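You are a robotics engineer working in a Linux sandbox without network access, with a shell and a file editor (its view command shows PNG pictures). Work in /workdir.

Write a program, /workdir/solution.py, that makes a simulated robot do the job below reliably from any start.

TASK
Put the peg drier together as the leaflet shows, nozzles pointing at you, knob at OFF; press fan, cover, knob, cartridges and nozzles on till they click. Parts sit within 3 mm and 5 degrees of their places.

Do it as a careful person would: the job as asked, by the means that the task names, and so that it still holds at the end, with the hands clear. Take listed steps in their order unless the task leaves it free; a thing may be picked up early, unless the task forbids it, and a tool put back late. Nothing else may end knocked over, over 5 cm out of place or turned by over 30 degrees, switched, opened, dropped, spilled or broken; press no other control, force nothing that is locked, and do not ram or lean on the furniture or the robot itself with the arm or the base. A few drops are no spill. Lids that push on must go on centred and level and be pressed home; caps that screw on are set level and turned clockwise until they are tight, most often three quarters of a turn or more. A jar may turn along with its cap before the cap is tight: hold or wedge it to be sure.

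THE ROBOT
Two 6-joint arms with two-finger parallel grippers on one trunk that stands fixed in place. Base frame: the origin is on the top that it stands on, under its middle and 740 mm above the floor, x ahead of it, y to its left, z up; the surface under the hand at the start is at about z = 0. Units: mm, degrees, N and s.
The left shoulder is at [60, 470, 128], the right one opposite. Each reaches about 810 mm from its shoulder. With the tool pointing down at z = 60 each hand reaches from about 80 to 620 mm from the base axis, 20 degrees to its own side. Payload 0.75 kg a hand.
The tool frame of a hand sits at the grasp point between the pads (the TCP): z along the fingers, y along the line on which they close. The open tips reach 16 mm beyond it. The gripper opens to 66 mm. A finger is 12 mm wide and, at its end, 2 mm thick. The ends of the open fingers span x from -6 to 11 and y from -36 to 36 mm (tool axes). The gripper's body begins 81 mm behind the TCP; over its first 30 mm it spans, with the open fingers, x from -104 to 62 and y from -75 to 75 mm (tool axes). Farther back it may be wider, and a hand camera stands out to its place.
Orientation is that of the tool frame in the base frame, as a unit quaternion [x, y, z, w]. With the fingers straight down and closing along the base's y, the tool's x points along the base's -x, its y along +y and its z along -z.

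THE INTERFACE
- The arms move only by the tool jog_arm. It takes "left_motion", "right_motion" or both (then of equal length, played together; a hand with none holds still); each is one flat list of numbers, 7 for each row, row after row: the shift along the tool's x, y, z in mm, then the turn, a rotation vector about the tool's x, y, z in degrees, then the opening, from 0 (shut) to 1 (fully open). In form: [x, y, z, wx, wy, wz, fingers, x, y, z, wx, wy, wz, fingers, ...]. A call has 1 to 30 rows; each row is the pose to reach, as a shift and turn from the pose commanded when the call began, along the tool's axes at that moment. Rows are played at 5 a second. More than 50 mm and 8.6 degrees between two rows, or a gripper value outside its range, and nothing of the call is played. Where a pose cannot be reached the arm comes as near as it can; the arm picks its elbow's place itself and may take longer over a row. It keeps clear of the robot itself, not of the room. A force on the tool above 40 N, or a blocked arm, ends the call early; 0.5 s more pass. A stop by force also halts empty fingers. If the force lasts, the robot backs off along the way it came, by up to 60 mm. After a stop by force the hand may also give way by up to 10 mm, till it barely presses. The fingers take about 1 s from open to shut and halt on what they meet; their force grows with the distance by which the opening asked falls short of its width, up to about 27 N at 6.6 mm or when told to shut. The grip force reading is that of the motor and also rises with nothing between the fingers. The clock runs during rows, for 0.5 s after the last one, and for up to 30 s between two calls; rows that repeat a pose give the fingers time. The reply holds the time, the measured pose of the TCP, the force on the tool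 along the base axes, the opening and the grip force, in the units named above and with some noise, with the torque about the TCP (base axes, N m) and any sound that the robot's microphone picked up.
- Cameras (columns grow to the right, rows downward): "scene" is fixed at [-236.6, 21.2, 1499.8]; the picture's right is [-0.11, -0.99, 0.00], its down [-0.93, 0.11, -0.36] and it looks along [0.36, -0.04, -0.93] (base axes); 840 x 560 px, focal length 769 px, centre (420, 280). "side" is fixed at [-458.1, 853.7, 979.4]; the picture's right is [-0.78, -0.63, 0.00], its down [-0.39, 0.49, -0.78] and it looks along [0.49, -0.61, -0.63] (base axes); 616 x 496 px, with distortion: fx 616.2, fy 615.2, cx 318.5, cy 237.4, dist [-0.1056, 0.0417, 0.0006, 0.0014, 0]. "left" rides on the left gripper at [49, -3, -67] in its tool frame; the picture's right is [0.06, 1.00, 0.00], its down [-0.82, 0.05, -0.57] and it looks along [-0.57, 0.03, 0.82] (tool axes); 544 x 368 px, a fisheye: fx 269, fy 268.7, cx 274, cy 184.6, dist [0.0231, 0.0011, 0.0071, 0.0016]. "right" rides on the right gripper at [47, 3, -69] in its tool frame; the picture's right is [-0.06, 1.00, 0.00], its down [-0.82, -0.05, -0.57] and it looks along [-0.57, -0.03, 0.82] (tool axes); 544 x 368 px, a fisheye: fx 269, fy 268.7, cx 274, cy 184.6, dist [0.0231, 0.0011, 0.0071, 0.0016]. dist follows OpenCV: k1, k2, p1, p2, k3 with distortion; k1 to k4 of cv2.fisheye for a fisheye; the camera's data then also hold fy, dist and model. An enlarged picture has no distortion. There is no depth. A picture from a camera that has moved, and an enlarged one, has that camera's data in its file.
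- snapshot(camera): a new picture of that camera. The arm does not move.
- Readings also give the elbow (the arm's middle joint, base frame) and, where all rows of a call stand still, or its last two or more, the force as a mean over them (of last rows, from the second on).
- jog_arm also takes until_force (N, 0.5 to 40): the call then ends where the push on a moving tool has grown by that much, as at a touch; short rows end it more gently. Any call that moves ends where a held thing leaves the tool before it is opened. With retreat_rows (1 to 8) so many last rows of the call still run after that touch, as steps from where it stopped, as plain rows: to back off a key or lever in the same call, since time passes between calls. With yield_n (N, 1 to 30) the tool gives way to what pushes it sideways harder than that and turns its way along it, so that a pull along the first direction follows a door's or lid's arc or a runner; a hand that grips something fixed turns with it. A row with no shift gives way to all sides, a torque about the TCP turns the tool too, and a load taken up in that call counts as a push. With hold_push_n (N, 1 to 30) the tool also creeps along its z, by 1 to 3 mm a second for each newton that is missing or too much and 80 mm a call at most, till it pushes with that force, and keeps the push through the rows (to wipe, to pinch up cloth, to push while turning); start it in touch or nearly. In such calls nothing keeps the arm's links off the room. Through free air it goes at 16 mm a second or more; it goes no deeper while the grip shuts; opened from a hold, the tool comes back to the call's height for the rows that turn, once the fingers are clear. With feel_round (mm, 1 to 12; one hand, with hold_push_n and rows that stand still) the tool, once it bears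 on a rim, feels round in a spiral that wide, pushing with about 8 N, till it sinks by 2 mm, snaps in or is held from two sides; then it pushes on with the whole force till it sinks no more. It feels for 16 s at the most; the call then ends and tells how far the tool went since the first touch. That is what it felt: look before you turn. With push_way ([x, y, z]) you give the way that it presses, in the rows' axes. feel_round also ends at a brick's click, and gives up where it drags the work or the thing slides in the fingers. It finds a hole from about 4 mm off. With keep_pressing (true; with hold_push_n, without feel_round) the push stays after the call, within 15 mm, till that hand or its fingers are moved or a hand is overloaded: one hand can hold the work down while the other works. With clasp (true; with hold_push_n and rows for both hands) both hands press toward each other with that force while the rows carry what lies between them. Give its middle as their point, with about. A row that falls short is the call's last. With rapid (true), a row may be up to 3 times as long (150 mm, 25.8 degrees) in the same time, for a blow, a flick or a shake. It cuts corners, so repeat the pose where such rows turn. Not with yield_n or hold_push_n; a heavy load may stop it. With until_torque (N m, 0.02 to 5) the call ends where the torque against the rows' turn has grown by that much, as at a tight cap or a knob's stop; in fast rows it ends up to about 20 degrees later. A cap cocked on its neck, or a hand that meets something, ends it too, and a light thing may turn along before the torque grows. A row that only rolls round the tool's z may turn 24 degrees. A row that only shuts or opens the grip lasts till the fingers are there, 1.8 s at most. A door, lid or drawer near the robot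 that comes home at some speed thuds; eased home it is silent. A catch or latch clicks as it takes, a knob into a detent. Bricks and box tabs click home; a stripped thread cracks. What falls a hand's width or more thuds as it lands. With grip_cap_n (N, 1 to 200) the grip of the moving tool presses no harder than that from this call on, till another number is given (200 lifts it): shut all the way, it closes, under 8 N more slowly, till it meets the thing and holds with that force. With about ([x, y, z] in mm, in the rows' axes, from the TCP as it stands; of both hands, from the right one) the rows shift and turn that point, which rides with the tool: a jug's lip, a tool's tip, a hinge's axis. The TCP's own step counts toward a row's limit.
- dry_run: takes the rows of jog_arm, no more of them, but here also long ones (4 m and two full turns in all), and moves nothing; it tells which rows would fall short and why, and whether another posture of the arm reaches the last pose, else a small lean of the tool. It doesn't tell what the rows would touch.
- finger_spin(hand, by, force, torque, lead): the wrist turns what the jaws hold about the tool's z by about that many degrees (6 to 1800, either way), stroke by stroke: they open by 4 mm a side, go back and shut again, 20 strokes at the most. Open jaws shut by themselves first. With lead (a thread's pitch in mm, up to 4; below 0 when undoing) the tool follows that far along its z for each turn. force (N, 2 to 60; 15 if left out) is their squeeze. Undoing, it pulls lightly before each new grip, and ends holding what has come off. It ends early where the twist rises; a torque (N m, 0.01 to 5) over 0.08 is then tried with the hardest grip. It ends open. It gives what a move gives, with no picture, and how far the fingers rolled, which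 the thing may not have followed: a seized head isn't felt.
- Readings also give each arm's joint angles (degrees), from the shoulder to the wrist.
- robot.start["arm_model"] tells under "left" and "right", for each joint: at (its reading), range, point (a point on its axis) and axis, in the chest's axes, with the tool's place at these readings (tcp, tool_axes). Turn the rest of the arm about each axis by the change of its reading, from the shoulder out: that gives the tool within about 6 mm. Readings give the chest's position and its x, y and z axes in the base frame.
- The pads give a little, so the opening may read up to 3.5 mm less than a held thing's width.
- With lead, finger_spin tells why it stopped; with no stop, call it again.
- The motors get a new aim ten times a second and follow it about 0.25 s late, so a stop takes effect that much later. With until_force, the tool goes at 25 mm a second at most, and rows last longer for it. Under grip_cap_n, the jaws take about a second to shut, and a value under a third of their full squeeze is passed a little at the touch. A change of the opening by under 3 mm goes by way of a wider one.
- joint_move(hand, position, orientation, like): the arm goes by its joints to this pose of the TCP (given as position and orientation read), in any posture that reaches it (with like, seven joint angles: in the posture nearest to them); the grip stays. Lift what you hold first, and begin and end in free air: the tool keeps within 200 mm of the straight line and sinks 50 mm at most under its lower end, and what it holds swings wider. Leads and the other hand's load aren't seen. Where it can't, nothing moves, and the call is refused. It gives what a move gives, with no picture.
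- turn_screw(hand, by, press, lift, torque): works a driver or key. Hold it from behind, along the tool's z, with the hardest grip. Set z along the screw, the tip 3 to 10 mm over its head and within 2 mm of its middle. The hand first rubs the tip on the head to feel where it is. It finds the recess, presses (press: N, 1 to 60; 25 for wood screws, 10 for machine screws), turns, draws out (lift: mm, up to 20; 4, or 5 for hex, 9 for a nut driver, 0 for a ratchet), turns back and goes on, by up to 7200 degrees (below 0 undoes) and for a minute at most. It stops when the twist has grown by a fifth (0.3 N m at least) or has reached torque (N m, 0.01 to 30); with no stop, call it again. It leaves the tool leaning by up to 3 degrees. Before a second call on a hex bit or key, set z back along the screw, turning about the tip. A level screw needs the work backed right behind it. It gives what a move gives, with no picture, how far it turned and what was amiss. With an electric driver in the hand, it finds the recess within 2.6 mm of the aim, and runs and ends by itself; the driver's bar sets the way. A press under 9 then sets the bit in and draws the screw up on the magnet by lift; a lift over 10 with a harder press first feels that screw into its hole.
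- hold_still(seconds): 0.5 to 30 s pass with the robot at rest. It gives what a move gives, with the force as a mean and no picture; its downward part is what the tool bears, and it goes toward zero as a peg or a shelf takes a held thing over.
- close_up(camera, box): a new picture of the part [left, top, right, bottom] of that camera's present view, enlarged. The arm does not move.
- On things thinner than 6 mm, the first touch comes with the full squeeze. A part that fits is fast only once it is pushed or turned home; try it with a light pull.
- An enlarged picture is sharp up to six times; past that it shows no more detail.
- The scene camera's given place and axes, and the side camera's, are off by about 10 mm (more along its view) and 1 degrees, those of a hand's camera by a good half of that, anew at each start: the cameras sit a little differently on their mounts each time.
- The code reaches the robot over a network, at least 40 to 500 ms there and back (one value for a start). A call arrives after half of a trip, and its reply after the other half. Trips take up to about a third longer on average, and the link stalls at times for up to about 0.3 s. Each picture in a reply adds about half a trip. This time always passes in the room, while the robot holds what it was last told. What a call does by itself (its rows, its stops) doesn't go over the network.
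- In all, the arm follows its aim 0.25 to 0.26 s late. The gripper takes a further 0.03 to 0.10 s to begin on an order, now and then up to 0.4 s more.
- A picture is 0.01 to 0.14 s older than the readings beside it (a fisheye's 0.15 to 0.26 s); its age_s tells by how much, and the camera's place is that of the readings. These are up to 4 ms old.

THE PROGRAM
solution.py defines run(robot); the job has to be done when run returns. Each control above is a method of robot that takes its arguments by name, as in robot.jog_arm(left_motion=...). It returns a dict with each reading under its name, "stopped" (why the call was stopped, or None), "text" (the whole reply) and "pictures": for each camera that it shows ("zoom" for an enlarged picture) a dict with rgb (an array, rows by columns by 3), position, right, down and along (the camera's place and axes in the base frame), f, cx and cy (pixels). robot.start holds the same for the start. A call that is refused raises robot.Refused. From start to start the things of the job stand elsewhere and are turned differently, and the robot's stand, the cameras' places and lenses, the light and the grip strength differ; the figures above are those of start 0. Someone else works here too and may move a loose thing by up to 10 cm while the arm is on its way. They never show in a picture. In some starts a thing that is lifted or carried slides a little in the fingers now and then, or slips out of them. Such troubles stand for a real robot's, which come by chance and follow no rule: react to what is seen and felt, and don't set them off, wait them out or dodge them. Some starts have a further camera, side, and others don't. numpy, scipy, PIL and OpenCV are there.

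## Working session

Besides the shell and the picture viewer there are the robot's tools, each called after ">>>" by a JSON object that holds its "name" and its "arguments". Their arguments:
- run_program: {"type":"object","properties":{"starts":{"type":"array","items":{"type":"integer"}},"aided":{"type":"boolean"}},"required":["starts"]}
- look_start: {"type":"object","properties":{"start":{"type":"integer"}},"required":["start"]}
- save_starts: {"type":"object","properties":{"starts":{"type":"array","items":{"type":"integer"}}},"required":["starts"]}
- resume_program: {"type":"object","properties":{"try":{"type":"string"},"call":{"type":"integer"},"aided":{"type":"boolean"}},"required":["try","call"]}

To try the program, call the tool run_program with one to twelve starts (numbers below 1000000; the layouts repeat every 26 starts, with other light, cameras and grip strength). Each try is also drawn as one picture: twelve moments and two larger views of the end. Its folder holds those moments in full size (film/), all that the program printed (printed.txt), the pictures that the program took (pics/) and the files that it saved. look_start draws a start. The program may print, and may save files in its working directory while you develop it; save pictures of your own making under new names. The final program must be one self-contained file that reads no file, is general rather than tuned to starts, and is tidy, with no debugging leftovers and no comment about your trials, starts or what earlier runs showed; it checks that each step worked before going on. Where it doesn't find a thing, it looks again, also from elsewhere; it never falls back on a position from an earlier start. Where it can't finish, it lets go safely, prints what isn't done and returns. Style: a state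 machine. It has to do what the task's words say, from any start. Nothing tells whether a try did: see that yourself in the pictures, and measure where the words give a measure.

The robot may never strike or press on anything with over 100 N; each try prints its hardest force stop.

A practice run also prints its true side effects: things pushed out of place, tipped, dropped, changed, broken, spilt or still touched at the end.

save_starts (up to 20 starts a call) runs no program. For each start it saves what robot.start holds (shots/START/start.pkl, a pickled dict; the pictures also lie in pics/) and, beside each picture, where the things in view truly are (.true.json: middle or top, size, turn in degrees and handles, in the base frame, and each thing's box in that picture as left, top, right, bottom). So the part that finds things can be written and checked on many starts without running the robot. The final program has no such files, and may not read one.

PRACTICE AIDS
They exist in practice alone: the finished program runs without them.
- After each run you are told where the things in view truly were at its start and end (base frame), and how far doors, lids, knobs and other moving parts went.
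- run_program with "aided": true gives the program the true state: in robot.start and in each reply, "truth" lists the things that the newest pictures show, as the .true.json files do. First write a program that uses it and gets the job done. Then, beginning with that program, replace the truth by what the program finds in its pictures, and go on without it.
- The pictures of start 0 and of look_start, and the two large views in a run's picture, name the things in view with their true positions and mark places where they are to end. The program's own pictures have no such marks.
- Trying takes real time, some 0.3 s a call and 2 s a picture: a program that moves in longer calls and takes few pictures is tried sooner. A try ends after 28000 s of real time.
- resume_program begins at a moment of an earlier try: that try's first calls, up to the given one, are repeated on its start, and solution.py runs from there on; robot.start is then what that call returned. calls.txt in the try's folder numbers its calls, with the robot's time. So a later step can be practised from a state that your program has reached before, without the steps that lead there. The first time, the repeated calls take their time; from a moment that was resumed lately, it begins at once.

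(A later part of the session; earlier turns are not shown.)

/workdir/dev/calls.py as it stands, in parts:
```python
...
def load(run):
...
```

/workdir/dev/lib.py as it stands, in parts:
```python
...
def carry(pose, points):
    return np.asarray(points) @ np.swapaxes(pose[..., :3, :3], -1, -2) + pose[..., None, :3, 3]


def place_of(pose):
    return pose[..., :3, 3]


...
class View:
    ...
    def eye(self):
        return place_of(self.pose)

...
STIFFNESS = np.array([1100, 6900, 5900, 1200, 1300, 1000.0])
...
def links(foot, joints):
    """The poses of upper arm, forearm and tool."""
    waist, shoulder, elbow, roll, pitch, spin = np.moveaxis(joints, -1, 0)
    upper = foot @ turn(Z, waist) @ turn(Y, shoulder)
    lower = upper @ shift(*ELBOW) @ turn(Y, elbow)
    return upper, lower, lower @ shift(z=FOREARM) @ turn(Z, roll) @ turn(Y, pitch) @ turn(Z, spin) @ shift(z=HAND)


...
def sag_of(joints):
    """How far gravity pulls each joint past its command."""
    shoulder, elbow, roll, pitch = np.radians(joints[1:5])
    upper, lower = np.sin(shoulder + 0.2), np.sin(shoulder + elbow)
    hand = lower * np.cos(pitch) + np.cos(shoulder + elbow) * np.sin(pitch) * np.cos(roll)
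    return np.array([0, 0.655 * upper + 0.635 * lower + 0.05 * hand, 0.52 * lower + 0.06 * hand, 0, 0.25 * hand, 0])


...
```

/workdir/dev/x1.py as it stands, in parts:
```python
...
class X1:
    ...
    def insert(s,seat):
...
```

>>> {"name": "run_program", "arguments": {"starts": [4,9,17,18,2,5,11,14,22,25], "aided": true}}

```text
start 4: the program ran to its end; ended at 480 s after 279 calls; force stops 1, the hardest at 40 N; side effects: none; picture: runs/021_start4/film.png
truly, at the start (base frame, mm): peg drier base middle [241.0, 7.0, 38.0], turned -6.0 degrees; air filter middle [219.0, 208.0, 13.0], turned 132.0 degrees; drip tray middle [476.0, 230.0, 8.0], turned 86.0 degrees; drip tray middle [491.0, 380.0, 8.0], turned 126.0 degrees; riser tube middle [439.0, -170.0, 82.0], turned 46.0 degrees; riser tube middle [528.0, -341.0, 82.0], turned 97.0 degrees; riser tube middle [383.0, -546.0, 82.0], turned 33.0 degrees; riser tube middle [571.0, -421.0, 82.0], turned -68.0 degrees; fan wheel middle [144.0, 333.0, 16.0], turned -168.0 degrees; filter cover middle [228.0, 435.0, 13.0], turned 57.0 degrees; timer knob middle [254.0, -201.0, 10.0], turned 4.0 degrees; scent cartridge middle [73.0, -242.0, 20.0], turned 78.0 degrees; scent cartridge middle [185.0, -267.0, 20.0], turned 165.0 degrees; air nozzle middle [343.0, -193.0, 43.0], turned 38.0 degrees; air nozzle middle [228.0, -344.0, 43.0], turned -155.0 degrees; air nozzle middle [363.0, -368.0, 51.0], turned 13.0 degrees
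truly, at the end (base frame, mm): peg drier base middle [295.0, 13.0, 38.0], turned -77.0 degrees; air filter middle [413.0, 482.0, 13.0], turned -32.0 degrees; drip tray middle [476.0, 230.0, 8.0], turned 86.0 degrees; drip tray middle [491.0, 380.0, 8.0], turned 126.0 degrees; riser tube middle [439.0, -170.0, 82.0], turned 46.0 degrees; riser tube middle [528.0, -341.0, 82.0], turned 97.0 degrees; riser tube middle [383.0, -546.0, 82.0], turned 33.0 degrees; riser tube middle [571.0, -421.0, 82.0], turned -68.0 degrees; fan wheel middle [144.0, 333.0, 16.0], turned -168.0 degrees; filter cover middle [228.0, 435.0, 13.0], turned 57.0 degrees; timer knob middle [254.0, -201.0, 10.0], turned 4.0 degrees; scent cartridge middle [73.0, -242.0, 20.0], turned 78.0 degrees; scent cartridge middle [185.0, -267.0, 20.0], turned 165.0 degrees; air nozzle middle [343.0, -193.0, 43.0], turned 38.0 degrees; air nozzle middle [228.0, -344.0, 43.0], turned -155.0 degrees; air nozzle middle [363.0, -368.0, 51.0], turned 13.0 degrees
TURN_BASE: stopped in row 3 (left hand): the arm was blocked (hand on something outside); the commanded pose is now the measured one
SURVEY: the left arm did not get where it was sent
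SURVEY: the left arm did not get where it was sent
TURN_BASE: stopped in row 3 (left hand): the force on the tool passed its limit at 40 N (the readings are from after the stop); the commanded pose is now the measured one
SURVEY: the left arm did not get where it was sent
SURVEY: the left arm did not get where it was sent
SURVEY: the left arm did not get where it was sent
SURVEY: the left arm did not get where it was sent
SURVEY: the left arm did not get where it was sent
SURVEY: the left arm did not get where it was sent
SURVEY: the left arm did not get where it was sent
SURVEY: the left arm did not get where it was sent
SURVEY: the left arm did not get where it was sent
SURVEY: the left arm did not get where it was sent
SURVEY: the left arm did not get where it was sent
SURVEY: the left arm did not get where it was sent
SURVEY: the left arm did not get where it was sent
SURVEY: the left arm did not get where it was sent
SURVEY: the left arm did not get where it was sent
SURVEY: the left arm did not get where it was sent
SURVEY: the left arm did not get where it was sent
SURVEY: the left arm did not get where it was sent
SURVEY: the left arm did not get where it was sent
SURVEY: the left arm did not get where it was sent
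SURVEY: the left arm did not get where it was sent
SURVEY: the left arm did not get where it was sent
SURVEY: the left arm did not get where it was sent
SURVEY: the left arm did not get where it was sent
SURVEY: the left arm did not get where it was sent
SURVEY: the left arm did not get where it was sent
SURVEY: the left arm did not get where it was sent
SURVEY: the left arm did not get where it was sent
SURVEY: the left arm did not get where it was sent
SURVEY: the left arm did not get where it was sent
SURVEY: the left arm did not get where it was sent
SURVEY: the left arm did not get where it was sent
SURVEY: the left arm did not get where it was sent
SURVEY: the left arm did not get where it was sent
SURVEY: the left arm did not get where it was sent
SURVEY: the left arm did not get where it was sent
Not done: fan, filter, cover, cartridge, cartridge, knob, tray, tray, tube, tube, tube, tube, nozzle, nozzle, nozzle, nozzle
calls 279 t=480 cpu=42 setbacks 40

start 9: the program ran to its end; ended at 448 s after 298 calls; force stops 2, the hardest at 40 N; side effects: none; picture: runs/021_start9/film.png
truly, at the start (base frame, mm): peg drier base middle [296.0, -106.0, 38.0], turned -174.0 degrees; air filter middle [123.0, 323.0, 13.0], turned 116.0 degrees; drip tray middle [285.0, 131.0, 8.0], turned 156.0 degrees; drip tray middle [267.0, 390.0, 8.0], turned 2.0 degrees; riser tube middle [555.0, -284.0, 82.0], turned -92.0 degrees; riser tube middle [239.0, -462.0, 82.0], turned -102.0 degrees; riser tube middle [529.0, -424.0, 82.0], turned -174.0 degrees; riser tube middle [262.0, -258.0, 82.0], turned -16.0 degrees; fan wheel middle [445.0, 70.0, 16.0], turned 176.0 degrees; filter cover middle [155.0, 62.0, 13.0], turned -137.0 degrees; timer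 knob middle [175.0, -257.0, 10.0], turned 123.0 degrees; scent cartridge middle [85.0, -303.0, 20.0], turned 139.0 degrees; scent cartridge middle [601.0, -379.0, 20.0], turned 76.0 degrees; air nozzle middle [336.0, -280.0, 51.0], turned -81.0 degrees; air nozzle middle [334.0, -335.0, 51.0], turned -108.0 degrees; air nozzle middle [331.0, -399.0, 51.0], turned -85.0 degrees
truly, at the end (base frame, mm): peg drier base middle [305.0, -14.0, 38.0], turned -106.0 degrees; air filter middle [123.0, 323.0, 13.0], turned 116.0 degrees; drip tray middle [473.0, 463.0, 8.0], turned 180.0 degrees; drip tray middle [267.0, 390.0, 8.0], turned 2.0 degrees; riser tube middle [555.0, -284.0, 82.0], turned -92.0 degrees; riser tube middle [239.0, -462.0, 82.0], turned -102.0 degrees; riser tube middle [529.0, -424.0, 82.0], turned -174.0 degrees; riser tube middle [262.0, -258.0, 82.0], turned -16.0 degrees; fan wheel middle [399.0, 269.0, 16.0], turned -80.0 degrees; filter cover middle [155.0, 62.0, 13.0], turned -137.0 degrees; timer knob middle [175.0, -257.0, 10.0], turned 123.0 degrees; scent cartridge middle [85.0, -303.0, 20.0], turned 139.0 degrees; scent cartridge middle [601.0, -379.0, 20.0], turned 76.0 degrees; air nozzle middle [336.0, -280.0, 51.0], turned -81.0 degrees; air nozzle middle [334.0, -335.0, 51.0], turned -108.0 degrees; air nozzle middle [331.0, -399.0, 51.0], turned -85.0 degrees
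TURN_BASE: stopped in row 3 (left hand): the force on the tool passed its limit at 40 N (the readings are from after the stop); the commanded pose is now the measured one
SURVEY: the right arm did not get where it was sent
TURN_BASE: stopped in row 3 (right hand): the force on the tool passed its limit at 40 N (the readings are from after the stop); the commanded pose is now the measured one
SURVEY: the left arm did not get where it was sent
SURVEY: the left arm did not get where it was sent
SURVEY: the right arm did not get where it was sent
SURVEY: the right arm did not get where it was sent
SURVEY: the right arm did not get where it was sent
SURVEY: the right arm did not get where it was sent
SURVEY: the right arm did not get where it was sent
SURVEY: the right arm did not get where it was sent
SURVEY: the right arm did not get where it was sent
SURVEY: the right arm did not get where it was sent
SURVEY: the right arm did not get where it was sent
SURVEY: the right arm did not get where it was sent
SURVEY: the right arm did not get where it was sent
SURVEY: the right arm did not get where it was sent
SURVEY: the right arm did not get where it was sent
SURVEY: the right arm did not get where it was sent
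SURVEY: the right arm did not get where it was sent
SURVEY: the right arm did not get where it was sent
SURVEY: the right arm did not get where it was sent
SURVEY: the right arm did not get where it was sent
SURVEY: the right arm did not get where it was sent
SURVEY: the right arm did not get where it was sent
SURVEY: the right arm did not get where it was sent
SURVEY: the right arm did not get where it was sent
SURVEY: the right arm did not get where it was sent
SURVEY: the right arm did not get where it was sent
SURVEY: the right arm did not get where it was sent
SURVEY: the right arm did not get where it was sent
SURVEY: the right arm did not get where it was sent
SURVEY: the right arm did not get where it was sent
SURVEY: the right arm did not get where it was sent
SURVEY: the right arm did not get where it was sent
SURVEY: the right arm did not get where it was sent
SURVEY: the right arm did not get where it was sent
SURVEY: the right arm did not get where it was sent
SURVEY: the right arm did not get where it was sent
SURVEY: the right arm did not get where it was sent
Not done: fan, filter, cover, cartridge, cartridge, knob, tray, tray, tube, tube, tube, tube, nozzle, nozzle, nozzle, nozzle
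calls 298 t=448 cpu=44 setbacks 40

start 17: the program ran to its end; ended at 1876 s after 1211 calls; force stops 3, the hardest at 40 N; side effects: none; picture: runs/021_start17/film.png
truly, at the start (base frame, mm): peg drier base middle [329.0, -16.0, 38.0], turned 4.0 degrees; air filter middle [229.0, 189.0, 13.0], turned -176.0 degrees; drip tray middle [415.0, 157.0, 8.0], turned -89.0 degrees; drip tray middle [536.0, 337.0, 8.0], turned 71.0 degrees; riser tube middle [520.0, -540.0, 82.0], turned -33.0 degrees; riser tube middle [279.0, -202.0, 82.0], turned -6.0 degrees; riser tube middle [663.0, -312.0, 82.0], turned 42.0 degrees; riser tube middle [340.0, -533.0, 82.0], turned -88.0 degrees; fan wheel middle [363.0, 265.0, 16.0], turned 49.0 degrees; filter cover middle [104.0, 212.0, 13.0], turned -136.0 degrees; timer knob middle [226.0, -314.0, 10.0], turned -156.0 degrees; scent cartridge middle [237.0, -454.0, 20.0], turned 179.0 degrees; scent cartridge middle [600.0, -269.0, 20.0], turned 82.0 degrees; air nozzle middle [372.0, -173.0, 43.0], turned 120.0 degrees; air nozzle middle [287.0, -317.0, 15.0], turned -64.0 degrees; air nozzle middle [364.0, -401.0, 51.0], turned -78.0 degrees
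truly, at the end (base frame, mm): peg drier base middle [279.0, 27.0, 38.0], turned -84.0 degrees; air filter middle [323.0, 32.0, 68.0], turned 111.0 degrees; drip tray middle [291.0, -93.0, 70.0], turned -84.0 degrees; drip tray middle [267.0, 147.0, 70.0], turned -84.0 degrees; riser tube middle [241.0, -97.0, 124.0], turned 50.0 degrees; riser tube middle [341.0, -88.0, 124.0], turned -1.0 degrees; riser tube middle [316.0, 151.0, 124.0], turned -145.0 degrees; riser tube middle [217.0, 141.0, 124.0], turned 70.0 degrees; fan wheel middle [323.0, 31.0, 58.0], turned 70.0 degrees; filter cover middle [323.0, 31.0, 75.0], turned -146.0 degrees; timer knob middle [227.0, 22.0, 73.0], turned -84.0 degrees; scent cartridge middle [280.0, -31.0, 82.0], turned -85.0 degrees; scent cartridge middle [268.0, 84.0, 82.0], turned 96.0 degrees; air nozzle middle [207.0, 141.0, 230.0], turned -84.0 degrees; air nozzle middle [306.0, 150.0, 230.0], turned -82.0 degrees; air nozzle middle [330.0, -88.0, 230.0], turned -84.0 degrees
TURN_BASE: stopped in row 3 (left hand): the force on the tool passed its limit at 40 N (the readings are from after the stop); the commanded pose is now the measured one
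TURN_BASE: stopped in row 3 (left hand): the force on the tool passed its limit at 40 N (the readings are from after the stop); the commanded pose is now the measured one
SURVEY: the right arm did not get where it was sent
TURN_BASE: stopped in row 3 (left hand): the force on the tool passed its limit at 40 N (the readings are from after the stop); the commanded pose is now the measured one
SURVEY: the right arm did not get where it was sent
SURVEY: the right arm did not get where it was sent
SURVEY: the right arm did not get where it was sent
SURVEY: the right arm did not get where it was sent
SURVEY: the right arm did not get where it was sent
SURVEY: the right arm did not get where it was sent
SURVEY: the right arm did not get where it was sent
SURVEY: the left arm did not get where it was sent
SURVEY: the left arm did not get where it was sent
SURVEY: the left arm did not get where it was sent
TURN_BASE: stopped in row 3 (left hand): the arm was blocked (hand on something outside); the commanded pose is now the measured one
LINE_UP: the base is not where it was
The drier is put together.
calls 1211 t=1876 cpu=144 setbacks 16

start 18: the program ran to its end; ended at 411 s after 264 calls; force stops 1, the hardest at 40 N; side effects: none; picture: runs/021_start18/film.png
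truly, at the start (base frame, mm): peg drier base middle [390.0, 31.0, 38.0], turned 103.0 degrees; air filter middle [545.0, 387.0, 13.0], turned 161.0 degrees; drip tray middle [92.0, 194.0, 8.0], turned -56.0 degrees; drip tray middle [363.0, 342.0, 8.0], turned -12.0 degrees; riser tube middle [562.0, -353.0, 82.0], turned 2.0 degrees; riser tube middle [492.0, -168.0, 48.0], turned 164.0 degrees; riser tube middle [581.0, -457.0, 82.0], turned -102.0 degrees; riser tube middle [188.0, -367.0, 82.0], turned -142.0 degrees; fan wheel middle [217.0, 401.0, 16.0], turned -166.0 degrees; filter cover middle [214.0, 33.0, 13.0], turned -178.0 degrees; timer knob middle [232.0, -225.0, 10.0], turned 127.0 degrees; scent cartridge middle [186.0, -148.0, 20.0], turned 10.0 degrees; scent cartridge middle [541.0, -549.0, 20.0], turned 74.0 degrees; air nozzle middle [240.0, -258.0, 15.0], turned -30.0 degrees; air nozzle middle [285.0, -353.0, 43.0], turned 94.0 degrees; air nozzle middle [370.0, -396.0, 51.0], turned -82.0 degrees
truly, at the end (base frame, mm): peg drier base middle [326.0, 20.0, 38.0], turned 149.0 degrees; air filter middle [545.0, 387.0, 13.0], turned 161.0 degrees; drip tray middle [92.0, 194.0, 8.0], turned -56.0 degrees; drip tray middle [363.0, 342.0, 8.0], turned -12.0 degrees; riser tube middle [562.0, -353.0, 82.0], turned 2.0 degrees; riser tube middle [442.0, -571.0, 82.0], turned 7.0 degrees; riser tube middle [581.0, -457.0, 82.0], turned -102.0 degrees; riser tube middle [188.0, -367.0, 82.0], turned -142.0 degrees; fan wheel middle [217.0, 401.0, 16.0], turned -166.0 degrees; filter cover middle [488.0, 481.0, 13.0], turned 138.0 degrees; timer knob middle [232.0, -225.0, 10.0], turned 127.0 degrees; scent cartridge middle [186.0, -148.0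, 20.0], turned 10.0 degrees; scent cartridge middle [541.0, -549.0, 20.0], turned 74.0 degrees; air nozzle middle [240.0, -258.0, 15.0], turned -30.0 degrees; air nozzle middle [285.0, -353.0, 43.0], turned 94.0 degrees; air nozzle middle [370.0, -397.0, 51.0], turned -82.0 degrees
TURN_BASE: stopped in row 3 (right hand): the force on the tool passed its limit at 40 N (the readings are from after the stop); the commanded pose is now the measured one
SURVEY: the left arm did not get where it was sent
SURVEY: the left arm did not get where it was sent
SURVEY: the left arm did not get where it was sent
SURVEY: the left arm did not get where it was sent
SURVEY: the left arm did not get where it was sent
SURVEY: the left arm did not get where it was sent
SURVEY: the left arm did not get where it was sent
SURVEY: the left arm did not get where it was sent
SURVEY: the left arm did not get where it was sent
SURVEY: the left arm did not get where it was sent
SURVEY: the left arm did not get where it was sent
SURVEY: the left arm did not get where it was sent
SURVEY: the left arm did not get where it was sent
SURVEY: the left arm did not get where it was sent
SURVEY: the left arm did not get where it was sent
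SURVEY: the left arm did not get where it was sent
SURVEY: the left arm did not get where it was sent
SURVEY: the left arm did not get where it was sent
SURVEY: the left arm did not get where it was sent
SURVEY: the left arm did not get where it was sent
SURVEY: the left arm did not get where it was sent
SURVEY: the left arm did not get where it was sent
SURVEY: the left arm did not get where it was sent
SURVEY: the left arm did not get where it was sent
SURVEY: the left arm did not get where it was sent
SURVEY: the left arm did not get where it was sent
SURVEY: the left arm did not get where it was sent
SURVEY: the left arm did not get where it was sent
SURVEY: the left arm did not get where it was sent
SURVEY: the left arm did not get where it was sent
SURVEY: the left arm did not get where it was sent
SURVEY: the left arm did not get where it was sent
SURVEY: the left arm did not get where it was sent
SURVEY: the left arm did not get where it was sent
SURVEY: the left arm did not get where it was sent
SURVEY: the left arm did not get where it was sent
SURVEY: the left arm did not get where it was sent
SURVEY: the left arm did not get where it was sent
SURVEY: the left arm did not get where it was sent
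Not done: fan, filter, cover, cartridge, cartridge, knob, tray, tray, tube, tube, tube, tube, nozzle, nozzle, nozzle, nozzle
calls 264 t=411 cpu=40 setbacks 40

start 2: the program ran to its end; ended at 2127 s after 1680 calls; force stops 0; side effects: none; picture: runs/021_start2/film.png
truly, at the start (base frame, mm): peg drier base middle [402.0, -58.0, 38.0], turned -97.0 degrees; air filter middle [546.0, 307.0, 13.0], turned -60.0 degrees; drip tray middle [525.0, 204.0, 8.0], turned -98.0 degrees; drip tray middle [298.0, 223.0, 8.0], turned -162.0 degrees; riser tube middle [582.0, -441.0, 82.0], turned -25.0 degrees; riser tube middle [583.0, -346.0, 82.0], turned 75.0 degrees; riser tube middle [433.0, -575.0, 82.0], turned 99.0 degrees; riser tube middle [282.0, -376.0, 18.0], turned -14.0 degrees; fan wheel middle [334.0, 372.0, 16.0], turned 119.0 degrees; filter cover middle [145.0, 22.0, 13.0], turned -32.0 degrees; timer knob middle [244.0, -264.0, 10.0], turned 165.0 degrees; scent cartridge middle [310.0, -457.0, 9.0], turned -175.0 degrees; scent cartridge middle [195.0, -214.0, 20.0], turned -59.0 degrees; air nozzle middle [370.0, -277.0, 51.0], turned -78.0 degrees; air nozzle middle [370.0, -332.0, 51.0], turned -105.0 degrees; air nozzle middle [403.0, -425.0, 51.0], turned 12.0 degrees
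truly, at the end (base frame, mm): peg drier base middle [402.0, -58.0, 38.0], turned -97.0 degrees; air filter middle [446.0, -64.0, 68.0], turned -81.0 degrees; drip tray middle [387.0, -177.0, 70.0], turned 83.0 degrees; drip tray middle [416.0, 61.0, 70.0], turned -97.0 degrees; riser tube middle [367.0, 67.0, 124.0], turned -149.0 degrees; riser tube middle [466.0, 54.0, 124.0], turned 156.0 degrees; riser tube middle [436.0, -184.0, 124.0], turned -138.0 degrees; riser tube middle [337.0, -171.0, 124.0], turned 148.0 degrees; fan wheel middle [446.0, -64.0, 58.0], turned -160.0 degrees; filter cover middle [446.0, -64.0, 75.0], turned -70.0 degrees; timer knob middle [350.0, -52.0, 73.0], turned -99.0 degrees; scent cartridge middle [389.0, -115.0, 82.0], turned -98.0 degrees; scent cartridge middle [404.0, 0.0, 82.0], turned 82.0 degrees; air nozzle middle [426.0, -183.0, 230.0], turned -101.0 degrees; air nozzle middle [357.0, 68.0, 230.0], turned -98.0 degrees; air nozzle middle [327.0, -170.0, 230.0], turned -98.0 degrees
LINE_UP: no clear way for the left arm
LINE_UP: the filter does not go home
CHECK: the filter does not sit in its place
LINE_UP: the tray does not go home
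LINE_UP: the seat for the tube is not where it was
The drier is put together.
calls 1680 t=2127 cpu=173 setbacks 5

start 5: the program ran to its end; ended at 965 s after 733 calls; force stops 3, the hardest at 40 N; side effects: none; picture: runs/021_start5/film.png
truly, at the start (base frame, mm): peg drier base middle [268.0, -17.0, 38.0], turned -91.0 degrees; air filter middle [294.0, 216.0, 13.0], turned -140.0 degrees; drip tray middle [450.0, 215.0, 8.0], turned -100.0 degrees; drip tray middle [492.0, 405.0, 8.0], turned 1.0 degrees; riser tube middle [506.0, 32.0, 82.0], turned -145.0 degrees; riser tube middle [578.0, -407.0, 82.0], turned 119.0 degrees; riser tube middle [274.0, -599.0, 18.0], turned 87.0 degrees; riser tube middle [415.0, -549.0, 82.0], turned 30.0 degrees; fan wheel middle [253.0, 411.0, 16.0], turned -33.0 degrees; filter cover middle [206.0, 259.0, 13.0], turned 13.0 degrees; timer knob middle [281.0, -328.0, 10.0], turned -132.0 degrees; scent cartridge middle [431.0, -126.0, 20.0], turned 176.0 degrees; scent cartridge middle [228.0, -215.0, 20.0], turned 47.0 degrees; air nozzle middle [289.0, -294.0, 23.0], turned 61.0 degrees; air nozzle middle [378.0, -324.0, 51.0], turned -104.0 degrees; air nozzle middle [243.0, -432.0, 43.0], turned -63.0 degrees
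truly, at the end (base frame, mm): peg drier base middle [292.0, -13.0, 38.0], turned -158.0 degrees; air filter middle [309.0, -54.0, 68.0], turned -29.0 degrees; drip tray middle [450.0, 215.0, 8.0], turned -100.0 degrees; drip tray middle [414.0, 451.0, 8.0], turned -165.0 degrees; riser tube middle [506.0, 32.0, 82.0], turned -145.0 degrees; riser tube middle [578.0, -407.0, 82.0], turned 119.0 degrees; riser tube middle [274.0, -599.0, 18.0], turned 87.0 degrees; riser tube middle [415.0, -549.0, 82.0], turned 30.0 degrees; fan wheel middle [309.0, -54.0, 58.0], turned -8.0 degrees; filter cover middle [309.0, -54.0, 75.0], turned 82.0 degrees; timer knob middle [273.0, 36.0, 73.0], turned -159.0 degrees; scent cartridge middle [344.0, 13.0, 82.0], turned 22.0 degrees; scent cartridge middle [236.0, -29.0, 83.0], turned -158.0 degrees; air nozzle middle [289.0, -294.0, 23.0], turned 61.0 degrees; air nozzle middle [378.0, -324.0, 51.0], turned -104.0 degrees; air nozzle middle [243.0, -432.0, 43.0], turned -63.0 degrees
LINE_UP: the tray does not go home
TURN_BASE: stopped in row 3 (left hand): the force on the tool passed its limit at 40 N (the readings are from after the stop); the commanded pose is now the measured one
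SURVEY: the left arm did not get where it was sent
SURVEY: the left arm did not get where it was sent
TURN_BASE: stopped in row 3 (left hand): the force on the tool passed its limit at 40 N (the readings are from after the stop); the commanded pose is now the measured one
SURVEY: the left arm did not get where it was sent
SURVEY: the left arm did not get where it was sent
TURN_BASE: stopped in row 3 (left hand): the force on the tool passed its limit at 40 N (the readings are from after the stop); the commanded pose is now the measured one
SURVEY: the left arm did not get where it was sent
SURVEY: the left arm did not get where it was sent
SURVEY: the left arm did not get where it was sent
SURVEY: the left arm did not get where it was sent
SURVEY: the left arm did not get where it was sent
SURVEY: the left arm did not get where it was sent
SURVEY: the left arm did not get where it was sent
SURVEY: the left arm did not get where it was sent
SURVEY: the left arm did not get where it was sent
SURVEY: the left arm did not get where it was sent
SURVEY: the left arm did not get where it was sent
SURVEY: the left arm did not get where it was sent
SURVEY: the left arm did not get where it was sent
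SURVEY: the left arm did not get where it was sent
SURVEY: the left arm did not get where it was sent
SURVEY: the left arm did not get where it was sent
SURVEY: the left arm did not get where it was sent
SURVEY: the left arm did not get where it was sent
SURVEY: the left arm did not get where it was sent
SURVEY: the left arm did not get where it was sent
SURVEY: the left arm did not get where it was sent
SURVEY: the left arm did not get where it was sent
SURVEY: the left arm did not get where it was sent
SURVEY: the left arm did not get where it was sent
SURVEY: the left arm did not get where it was sent
SURVEY: the left arm did not get where it was sent
SURVEY: the left arm did not get where it was sent
SURVEY: the left arm did not get where it was sent
SURVEY: the left arm did not get where it was sent
SURVEY: the left arm did not get where it was sent
SURVEY: the left arm did not get where it was sent
SURVEY: the left arm did not get where it was sent
Not done: tray, tray, tube, tube, tube, tube, nozzle, nozzle, nozzle, nozzle
calls 733 t=965 cpu=76 setbacks 40

start 11: the program ran to its end; ended at 2848 s after 2300 calls; force stops 0; side effects: none; picture: runs/021_start11/film.png
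truly, at the start (base frame, mm): peg drier base middle [423.0, -64.0, 38.0], turned -90.0 degrees; air filter middle [215.0, 170.0, 13.0], turned -81.0 degrees; drip tray middle [77.0, 168.0, 8.0], turned -160.0 degrees; drip tray middle [411.0, 272.0, 8.0], turned 134.0 degrees; riser tube middle [604.0, -323.0, 82.0], turned 43.0 degrees; riser tube middle [238.0, -546.0, 18.0], turned 48.0 degrees; riser tube middle [566.0, -404.0, 82.0], turned -105.0 degrees; riser tube middle [589.0, -499.0, 82.0], turned 4.0 degrees; fan wheel middle [291.0, 410.0, 16.0], turned 83.0 degrees; filter cover middle [173.0, 14.0, 13.0], turned 146.0 degrees; timer knob middle [107.0, -265.0, 10.0], turned 41.0 degrees; scent cartridge middle [216.0, -348.0, 20.0], turned -57.0 degrees; scent cartridge middle [483.0, -523.0, 20.0], turned 126.0 degrees; air nozzle middle [370.0, -277.0, 51.0], turned -78.0 degrees; air nozzle middle [370.0, -332.0, 51.0], turned -105.0 degrees; air nozzle middle [370.0, -396.0, 51.0], turned -82.0 degrees
truly, at the end (base frame, mm): peg drier base middle [423.0, -64.0, 38.0], turned -90.0 degrees; air filter middle [467.0, -64.0, 68.0], turned -120.0 degrees; drip tray middle [422.0, -184.0, 70.0], turned 90.0 degrees; drip tray middle [424.0, 56.0, 70.0], turned -91.0 degrees; riser tube middle [472.0, -184.0, 124.0], turned 57.0 degrees; riser tube middle [372.0, -184.0, 124.0], turned -102.0 degrees; riser tube middle [473.0, 56.0, 124.0], turned 121.0 degrees; riser tube middle [373.0, 57.0, 124.0], turned -147.0 degrees; fan wheel middle [468.0, -64.0, 59.0], turned 177.0 degrees; filter cover middle [468.0, -64.0, 75.0], turned 85.0 degrees; timer knob middle [371.0, -63.0, 73.0], turned -91.0 degrees; scent cartridge middle [418.0,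 -6.0, 82.0], turned 90.0 degrees; scent cartridge middle [417.0, -122.0, 82.0], turned 90.0 degrees; air nozzle middle [362.0, -183.0, 230.0], turned -92.0 degrees; air nozzle middle [364.0, 58.0, 231.0], turned -93.0 degrees; air nozzle middle [462.0, -184.0, 230.0], turned -92.0 degrees
LINE_UP: the fan does not go home
LINE_UP: the fan does not go home
LINE_UP: the filter does not go home
LINE_UP: the tray does not go home
LINE_UP: the seat for the tube is not where it was
LINE_UP: the seat for the tube is not where it was
SET_DOWN: no clear way for the right arm
The drier is put together.
calls 2300 t=2848 cpu=189 setbacks 7

start 14: the program ran to its end; ended at 1924 s after 1294 calls; force stops 0; side effects: none; picture: runs/021_start14/film.png
truly, at the start (base frame, mm): peg drier base middle [196.0, -26.0, 38.0], turned -99.0 degrees; air filter middle [229.0, 244.0, 13.0], turned -6.0 degrees; drip tray middle [394.0, 122.0, 8.0], turned -27.0 degrees; drip tray middle [574.0, 320.0, 8.0], turned 84.0 degrees; riser tube middle [570.0, -359.0, 82.0], turned 0.0 degrees; riser tube middle [49.0, -336.0, 82.0], turned 108.0 degrees; riser tube middle [567.0, -452.0, 82.0], turned -172.0 degrees; riser tube middle [442.0, -170.0, 82.0], turned -14.0 degrees; fan wheel middle [108.0, 350.0, 16.0], turned -178.0 degrees; filter cover middle [361.0, 388.0, 13.0], turned -129.0 degrees; timer knob middle [148.0, -234.0, 10.0], turned -178.0 degrees; scent cartridge middle [454.0, -79.0, 20.0], turned -114.0 degrees; scent cartridge middle [240.0, -499.0, 20.0], turned -178.0 degrees; air nozzle middle [259.0, -274.0, 43.0], turned 22.0 degrees; air nozzle middle [370.0, -332.0, 51.0], turned -105.0 degrees; air nozzle middle [370.0, -396.0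, 51.0], turned -82.0 degrees
truly, at the end (base frame, mm): peg drier base middle [196.0, -26.0, 38.0], turned -99.0 degrees; air filter middle [240.0, -32.0, 68.0], turned 77.0 degrees; drip tray middle [215.0, 92.0, 70.0], turned -99.0 degrees; drip tray middle [179.0, -145.0, 70.0], turned 82.0 degrees; riser tube middle [263.0, 85.0, 124.0], turned 80.0 degrees; riser tube middle [227.0, -153.0, 124.0], turned -50.0 degrees; riser tube middle [164.0, 100.0, 124.0], turned -61.0 degrees; riser tube middle [129.0, -137.0, 124.0], turned 23.0 degrees; fan wheel middle [240.0, -33.0, 58.0], turned 117.0 degrees; filter cover middle [240.0, -33.0, 75.0], turned 87.0 degrees; timer knob middle [145.0, -18.0, 73.0], turned -99.0 degrees; scent cartridge middle [182.0, -83.0, 82.0], turned 82.0 degrees; scent cartridge middle [200.0, 32.0, 82.0], turned 82.0 degrees; air nozzle middle [119.0, -136.0, 230.0], turned -104.0 degrees; air nozzle middle [253.0, 87.0, 230.0], turned -96.0 degrees; air nozzle middle [217.0, -151.0, 230.0], turned -99.0 degrees
LINE_UP: the fan does not go home
LINE_UP: the fan does not go home
The drier is put together.
calls 1294 t=1924 cpu=98 setbacks 2

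start 22: the program ran to its end; ended at 1415 s after 931 calls; force stops 0; side effects: none; picture: runs/021_start22/film.png
truly, at the start (base frame, mm): peg drier base middle [284.0, -40.0, 38.0], turned -90.0 degrees; air filter middle [168.0, 291.0, 13.0], turned 96.0 degrees; drip tray middle [556.0, 362.0, 8.0], turned -109.0 degrees; drip tray middle [196.0, 189.0, 8.0], turned -88.0 degrees; riser tube middle [593.0, -518.0, 82.0], turned -130.0 degrees; riser tube middle [546.0, -280.0, 82.0], turned -16.0 degrees; riser tube middle [186.0, -353.0, 82.0], turned 26.0 degrees; riser tube middle [324.0, -484.0, 18.0], turned -144.0 degrees; fan wheel middle [470.0, 19.0, 16.0], turned 103.0 degrees; filter cover middle [391.0, 226.0, 13.0], turned -9.0 degrees; timer knob middle [133.0, -182.0, 10.0], turned 88.0 degrees; scent cartridge middle [464.0, -566.0, 20.0], turned 25.0 degrees; scent cartridge middle [642.0, -290.0, 20.0], turned 174.0 degrees; air nozzle middle [381.0, -249.0, 51.0], turned 82.0 degrees; air nozzle middle [220.0, -250.0, 43.0], turned -117.0 degrees; air nozzle middle [300.0, -366.0, 43.0], turned 92.0 degrees
truly, at the end (base frame, mm): peg drier base middle [284.0, -40.0, 38.0], turned -90.0 degrees; air filter middle [328.0, -39.0, 68.0], turned -95.0 degrees; drip tray middle [285.0, -159.0, 70.0], turned 90.0 degrees; drip tray middle [283.0, 80.0, 70.0], turned 90.0 degrees; riser tube middle [234.0, 80.0, 124.0], turned -10.0 degrees; riser tube middle [334.0, 81.0, 124.0], turned 118.0 degrees; riser tube middle [334.0, -160.0, 124.0], turned -80.0 degrees; riser tube middle [234.0, -159.0, 124.0], turned -104.0 degrees; fan wheel middle [329.0, -40.0, 58.0], turned 150.0 degrees; filter cover middle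 [329.0, -40.0, 76.0], turned 50.0 degrees; timer knob middle [232.0, -40.0, 73.0], turned -90.0 degrees; scent cartridge middle [279.0, 18.0, 82.0], turned 90.0 degrees; scent cartridge middle [279.0, -98.0, 83.0], turned 90.0 degrees; air nozzle middle [324.0, -159.0, 230.0], turned -90.0 degrees; air nozzle middle [224.0, -160.0, 230.0], turned -91.0 degrees; air nozzle middle [224.0, 80.0, 230.0], turned -91.0 degrees
LINE_UP: the seat for the tube is not where it was
LINE_UP: the tube does not go home
The drier is put together.
calls 931 t=1415 cpu=109 setbacks 2

start 25: the program ran to its end; ended at 1793 s after 1288 calls; force stops 0; side effects: none; picture: runs/021_start25/film.png
truly, at the start (base frame, mm): peg drier base middle [419.0, -42.0, 38.0], turned -91.0 degrees; air filter middle [563.0, 341.0, 13.0], turned 41.0 degrees; drip tray middle [175.0, 23.0, 8.0], turned -41.0 degrees; drip tray middle [241.0, 455.0, 8.0], turned -121.0 degrees; riser tube middle [648.0, -344.0, 82.0], turned -90.0 degrees; riser tube middle [542.0, -384.0, 82.0], turned 136.0 degrees; riser tube middle [298.0, -213.0, 18.0], turned -103.0 degrees; riser tube middle [306.0, -578.0, 82.0], turned -108.0 degrees; fan wheel middle [436.0, 181.0, 16.0], turned 27.0 degrees; filter cover middle [164.0, 295.0, 13.0], turned 45.0 degrees; timer knob middle [216.0, -248.0, 10.0], turned 88.0 degrees; scent cartridge middle [286.0, -352.0, 20.0], turned -82.0 degrees; scent cartridge middle [122.0, -264.0, 20.0], turned -30.0 degrees; air nozzle middle [370.0, -277.0, 51.0], turned -78.0 degrees; air nozzle middle [370.0, -332.0, 51.0], turned -105.0 degrees; air nozzle middle [370.0, -396.0, 51.0], turned -82.0 degrees
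truly, at the end (base frame, mm): peg drier base middle [419.0, -41.0, 38.0], turned -91.0 degrees; air filter middle [464.0, -42.0, 68.0], turned -82.0 degrees; drip tray middle [420.0, 79.0, 70.0], turned 89.0 degrees; drip tray middle [417.0, -162.0, 70.0], turned 89.0 degrees; riser tube middle [467.0, -162.0, 124.0], turned -73.0 degrees; riser tube middle [470.0, 78.0, 124.0], turned -4.0 degrees; riser tube middle [367.0, -161.0, 124.0], turned -41.0 degrees; riser tube middle [370.0, 79.0, 124.0], turned 172.0 degrees; fan wheel middle [464.0, -42.0, 58.0], turned 97.0 degrees; filter cover middle [464.0, -42.0, 75.0], turned -180.0 degrees; timer knob middle [367.0, -41.0, 73.0], turned -92.0 degrees; scent cartridge middle [413.0, -99.0, 82.0], turned -91.0 degrees; scent cartridge middle [415.0, 17.0, 82.0], turned -91.0 degrees; air nozzle middle [360.0, 79.0, 230.0], turned -90.0 degrees; air nozzle middle [458.0, -161.0, 231.0], turned -84.0 degrees; air nozzle middle [460.0, 78.0, 230.0], turned -91.0 degrees
LINE_UP: the cartridge does not go home
LINE_UP: the seat for the tube is not where it was
LINE_UP: the seat for the tube is not where it was
The drier is put together.
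calls 1288 t=1793 cpu=134 setbacks 3
```

```bash
cd /workdir; export OMP_NUM_THREADS=1; cat > dev/tb.py <<'E'
import sys; sys.path.insert(0,'/workdir/dev')
from calls import *
np.set_printoptions(precision=0)
rows=load(sys.argv[1]); a,b=int(sys.argv[2]),int(sys.argv[3])
for r in rows:
    if a<=r['n']<=b and r['name']!='close_up':
        t=[t for t in r['reply'].get('truth',[]) if 'base' in t['name']]
        s=f"{r['n']} {r['state'][:4]} {r['name'][:5]} "+(f"{t[0]['centre'][:2]} {t[0]['yaw']}" if t else '')
        for k,x in r['arms'].items():
            if x['rows'] is not None or r['name']=='joint_move':
                T=links(x['cal'][2],x['c']+x['cal'][0])[2]
                s+=f" | {k[0]} {place_of(x['tool'])} lead{place_of(T)-place_of(x['tool'])} F{x['F']}"+(f" dq{x['c']-x['q']}" if len(sys.argv)>4 else '')
        print(s,(r['reply']['stopped'] or '')[:30])
E
grep -n "^TURN_BASE\|SETBACK" runs/021_start4/log.txt | head -7 | cut -c1-80; python dev/tb.py 021_start4 108 135
```

```text
41:TURN_BASE #87 t=187
52:  SETBACK stopped in row 3 (left hand): the arm was blocked (hand on somethin
55:  SETBACK the left arm did not get where it was sent #121
58:  SETBACK the left arm did not get where it was sent #124
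66:TURN_BASE #137 t=264
76:  SETBACK stopped in row 3 (left hand): the force on the tool passed its limi
79:  SETBACK the left arm did not get where it was sent #171
108 turn jog_a [251.0, 19.0] -19.0 | l [156. 110.  79.] lead[35. 15. -0.] F[-10. -16.   8.] | r [340. -74.  76.] lead[ 4. -7.  9.] F[11. 20.  1.] 
109 turn jog_a [258.0, 22.0] -24.0 | l [171. 121.  79.] lead[39. 19. -2.] F[-12. -16.   2.] | r [338. -79.  78.] lead[ 3. -7.  7.] F[ 9. 17.  4.] 
110 turn jog_a [267.0, 27.0] -30.0 | l [192. 134.  79.] lead[36. 19. -3.] F[-14. -13.  14.] | r [336. -83.  79.] lead[ 1. -5.  5.] F[10. 17.  3.] 
111 turn jog_a [274.0, 31.0] -34.0 | l [207. 142.  79.] lead[35. 22. -5.] F[-15. -12.  17.] | r [335. -85.  79.] lead[-3. -5.  4.] F[12. 17.  5.] 
112 turn jog_a [275.0, 31.0] -37.0 | l [213. 145.  79.] lead[39. 26. -7.] F[-17. -14.  17.] | r [330. -89.  80.] lead[-9. -5.  1.] F[17. 21.  5.] 
113 turn jog_a [274.0, 29.0] -40.0 | l [219. 147.  79.] lead[45. 31. -9.] F[-21. -12.  22.] | r [321. -94.  81.] lead[-15.  -3.  -2.] F[19. 23.  6.] 
114 turn jog_a [274.0, 29.0] -42.0 | l [224. 148.  79.] lead[ 54.  38. -10.] F[ 4. -6.  1.] | r [317. -95.  83.] lead[-25.  -5.  -6.] F[ -8. -10.  -2.] stopped in row 3 (left hand): 
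115 reco jog_a [274.0, 29.0] -42.0 | l [224. 148.  81.] lead[ 2. -3.  5.] F[ 3. -5. -3.] 
116 reco jog_a [274.0, 29.0] -42.0 | r [318. -95.  84.] lead[1. 2. 9.] F[-0. -0. -4.] 
117 reco jog_a [274.0, 29.0] -42.0 | r [321. -94. 139.] lead[-0.  1. 13.] F[ 2.  2. -6.] 
118 surv jog_a [274.0, 29.0] -42.0 | r [ 450. -425.  728.] lead[-11.   7.  10.] F[ 2. -1. -3.] 
119 surv jog_a [274.0, 29.0] -42.0 | r [ 357. -482.  814.] lead[-11.  10.   7.] F[ 1. -2. -2.] 
120 surv joint [274.0, 29.0] -42.0 | l [224. 147.  83.] lead[ 1. -2.  3.] F[ 2. -4. -2.] | r [ 355. -472.  815.] lead[-9. -0.  6.] F[ -2.  -0. -13.] 
121 surv jog_a [274.0, 29.0] -42.0 | l [355. 481. 815.] lead[-9. -8.  5.] F[ 1. -2. -7.] 
122 reco jog_a [274.0, 29.0] -42.0 | l [354. 488. 816.] lead[-4. -9.  2.] F[ 3.  0. 11.] 
123 reco jog_a [274.0, 29.0] -42.0 | r [ 354. -472.  816.] lead[-5.  0.  3.] F[ 3. -1.  7.] 
124 surv jog_a [274.0, 29.0] -42.0 | l [353. 483. 815.] lead[ -6. -10.   3.] F[-1.  1. -8.] 
125 reco jog_a [274.0, 29.0] -42.0 | l [352. 489. 816.] lead[-4. -9.  3.] F[-0. -2. -9.] 
126 reco jog_a [274.0, 29.0] -42.0 | r [ 354. -472.  815.] lead[-6. -0.  4.] F[-1.  0. -8.] 
127 surv jog_a [274.0, 29.0] -42.0 | l [355. 481. 815.] lead[-1. -8.  1.] F[2. 2. 7.] 
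128 surv joint [274.0, 29.0] -42.0 | l [360. 473. 813.] lead[-6. -0.  3.] F[ 3.  1. 12.] | r [ 354. -472.  815.] lead[-6. -0.  4.] F[-1.  1. -7.] 
```

```bash
cd /workdir; export OMP_NUM_THREADS=1; python - <<'E'
import sys; sys.path.insert(0,'/workdir/dev')
from calls import *
np.set_printoptions(precision=0)
rows=load('021_start4')
for r in rows:
    if r['n'] in(120,121,122,124,127,128): x=r['arms']['left']; print(r['n'],x['q'],x['c'],r['reply']['left_joint angles'],r['extra'][:100])
for s in (4,9,17,18):
    rows=load(f'021_start{s}'); print('#',s)
    both=[r for r in rows if r['state']=='turn_base' and 'left_motion' in r['args'] and 'right_motion' in r['args']]
    if s in(9,17): both=both[:16]
    for i,r in enumerate(both):
        if i%2 and not (i+1<len(both) and both[i+1]['reply']['stopped']): continue
        t=[t for t in r['reply'].get('truth',[]) if 'base' in t['name']][0]; o=f"{r['n']} {t['centre'][0]:.0f},{t['centre'][1]:.0f},{t['yaw']:.0f}"
        for k,x in r['arms'].items():
            q=x['q']+x['cal'][0]; pl=carry(links(x['cal'][2],q+0.01*np.eye(7,6))[2],[[0,0,10]])[:,0]; J=np.degrees((pl[:6]-pl[6]).T/0.01)
            tau=(x['c']-x['q']+sag_of(q))*STIFFNESS
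            o+=f" | z{x['tool'][2,3]:.0f} F{x['F']} ~{np.linalg.lstsq((J/np.array([1,8,6,1,1.3,1])).T,-tau/np.array([1,8,6,1,1.3,1]),rcond=None)[0]}"
        if not r['reply']['stopped']: print(o)
        else: print('   stop')
E
```

```text
120 [-64.   6. 111.   2.  60. -63.] [-64.   6. 111.   2.  60. -63.] [63.6, 6.4, 0.0, 111.3, -1.6, 60.0, 63.1] time_s: 248.0 | stops so far: 1
121 [  3. -12.  38.  -4.  28.   1.] [ -0. -12.  38.   1.  28.  -1.] [-3.2, -11.7, 0.0, 38.0, 4.2, 28.4, -0.6] time_s: 254.8 | stops so far: 1
122 [  6. -12.  38.  -9.  28.   2.] [  3. -12.  38.  -4.  28.   0.] [-6.1, -11.8, 0.0, 38.2, 8.6, 28.2, -1.6] time_s: 255.9 | stops so far: 1
124 [  3. -12.  38.  -4.  29.   0.] [ -1. -12.  38.   2.  29.  -1.] [-3.4, -12.0, 0.0, 38.2, 3.9, 28.5, -0.4] time_s: 258.7 | stops so far: 1
127 [  3. -12.  37.  -3.  29.  -0.] [ -1. -12.  38.   2.  29.  -1.] [-2.9, -11.5, 0.0, 37.2, 3.5, 29.2, -0.1] time_s: 262.5 | stops so far: 1
128 [ -1. -11.  38.   2.  29.  -2.] [ -1. -12.  38.   2.  29.  -1.] [0.8, -11.4, 0.0, 38.1, -2.6, 28.6, 2.1] time_s: 263.6 | stops so far: 1
# 4
104 241,7,-6 | z72 F[ 1. -6.  3.] ~[-0.  1.  6.] | z74 F[-4. -5.  1.] ~[-0. -0.  8.]
106 242,12,-10 | z76 F[ -5. -19.   1.] ~[-7. -6.  5.] | z72 F[12. 19.  3.] ~[1. 4. 3.]
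108 251,19,-19 | z79 F[-10. -16.   8.] ~[-13.  -8.  10.] | z76 F[11. 20.  1.] ~[1. 5. 3.]
110 267,27,-30 | z79 F[-14. -13.  14.] ~[-14.  -6.  19.] | z79 F[10. 17.  3.] ~[1. 4. 7.]
112 275,31,-37 | z79 F[-17. -14.  17.] ~[-17.  -7.  26.] | z80 F[17. 21.  5.] ~[ 6.  6. 10.]
113 274,29,-40 | z79 F[-21. -12.  22.] ~[-19. -10.  26.] | z81 F[19. 23.  6.] ~[ 8.  7. 13.]
   stop
155 274,29,-42 | z71 F[-8. 12.  2.] ~[-3. -0. -0.] | z72 F[12. 16.  3.] ~[2. 2. 6.]
157 276,22,-47 | z75 F[-15.  10.   5.] ~[-10.   0.   5.] | z75 F[13. 14.  2.] ~[5. 3. 6.]
159 285,18,-54 | z76 F[-20.   8.  12.] ~[-13.  -2.   8.] | z78 F[16. 14.  4.] ~[ 7.  2. 11.]
161 291,16,-62 | z77 F[-23.   6.  10.] ~[-14.  -3.  10.] | z79 F[19. 12.  8.] ~[11.  2. 15.]
163 293,15,-68 | z78 F[-25.   5.  13.] ~[-17.  -3.  16.] | z80 F[22.  8. 11.] ~[15. -1. 23.]
165 294,13,-75 | z78 F[-31.   6.  18.] ~[-19.  -3.  21.] | z80 F[27.  6. 19.] ~[19. -4. 31.]
# 9
124 296,-106,-174 | z76 F[ 10. -16.   7.] ~[ 0. -1.  5.] | z73 F[1. 1. 2.] ~[1. 2. 5.]
126 292,-85,-167 | z79 F[ 13. -22.   4.] ~[ 1. -6.  5.] | z74 F[ -6. -12.   5.] ~[-2. -1.  3.]
128 294,-61,-159 | z82 F[ 11. -21.   5.] ~[-0. -6.  9.] | z75 F[-11. -14.   6.] ~[-5. -1.  2.]
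130 300,-32,-149 | z83 F[ 10. -21.   8.] ~[-3. -3. 17.] | z75 F[-12. -13.   6.] ~[-6. -1.  4.]
132 302,-17,-144 | z85 F[ 13. -21.  14.] ~[-1. -4. 23.] | z76 F[-14. -10.   6.] ~[-8.  1.  7.]
134 301,-11,-138 | z86 F[ 18. -21.  16.] ~[ 1.  0. 35.] | z78 F[-16.   6.   6.] ~[-12.   9.   9.]
135 301,-9,-134 | z85 F[ 22. -23.  19.] ~[ 3.  2. 39.] | z78 F[-20.   4.  11.] ~[-15.  10.  13.]
   stop
171 302,-8,-131 | z72 F[ 16. -18.   0.] ~[ 4. -3.  3.] | z72 F[2. 6. 3.] ~[-1.  1.  3.]
# 17
125 329,-16,4 | z71 F[-2.  4.  2.] ~[-0.  0.  4.] | z73 F[11. 14.  9.] ~[-0. -0.  8.]
127 320,-9,-2 | z76 F[  5. -24.   2.] ~[ 0. -7.  8.] | z75 F[17. 16.  5.] ~[4. 1. 8.]
129 306,5,-12 | z81 F[  4. -23.  10.] ~[-1. -8. 18.] | z76 F[19. 16.  6.] ~[6. 2. 6.]
131 292,18,-21 | z82 F[  1. -20.  18.] ~[-4. -8. 30.] | z78 F[18. 14.  6.] ~[8. 1. 8.]
133 281,21,-27 | z82 F[ -6. -24.  22.] ~[ -9. -14.  40.] | z78 F[21. 14.  7.] ~[10.  0. 11.]
165 278,20,-29 | z72 F[-2.  4.  0.] ~[-1.  2.  7.] | z73 F[-6. -8. -0.] ~[-0. -0.  7.]
167 278,20,-29 | z72 F[  4. -12.  -0.] ~[-0. -1.  0.] | z75 F[ -8. -11.  -1.] ~[-1. -2.  5.]
169 278,21,-30 | z75 F[  2. -19.  -2.] ~[-3. -5. -1.] | z71 F[10. 12.  1.] ~[-0. -1.  2.]
# 18
130 390,31,103 | z72 F[ 3. -3.  2.] ~[ 1. -1.  6.] | z73 F[4. 6. 6.] ~[-1. -1.  9.]
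132 372,32,109 | z76 F[15. -8.  5.] ~[ 5.  1. 10.] | z73 F[1. 7. 5.] ~[-1.  3.  5.]
134 354,29,118 | z78 F[20. -4.  9.] ~[11.  5. 14.] | z76 F[-15.  -6.   6.] ~[-6.  1.  8.]
136 332,18,131 | z78 F[20. -2. 11.] ~[12.  5. 20.] | z76 F[-15.  -7.  10.] ~[-9. -3. 12.]
138 327,18,140 | z79 F[21.  6. 16.] ~[15.  8. 25.] | z76 F[-25. -20.  15.] ~[-12.  -5.  14.]
139 325,19,148 | z79 F[14. 16. 17.] ~[15.  8. 26.] | z76 F[-22. -13.   8.] ~[-10.  -3.  14.]
   stop
```

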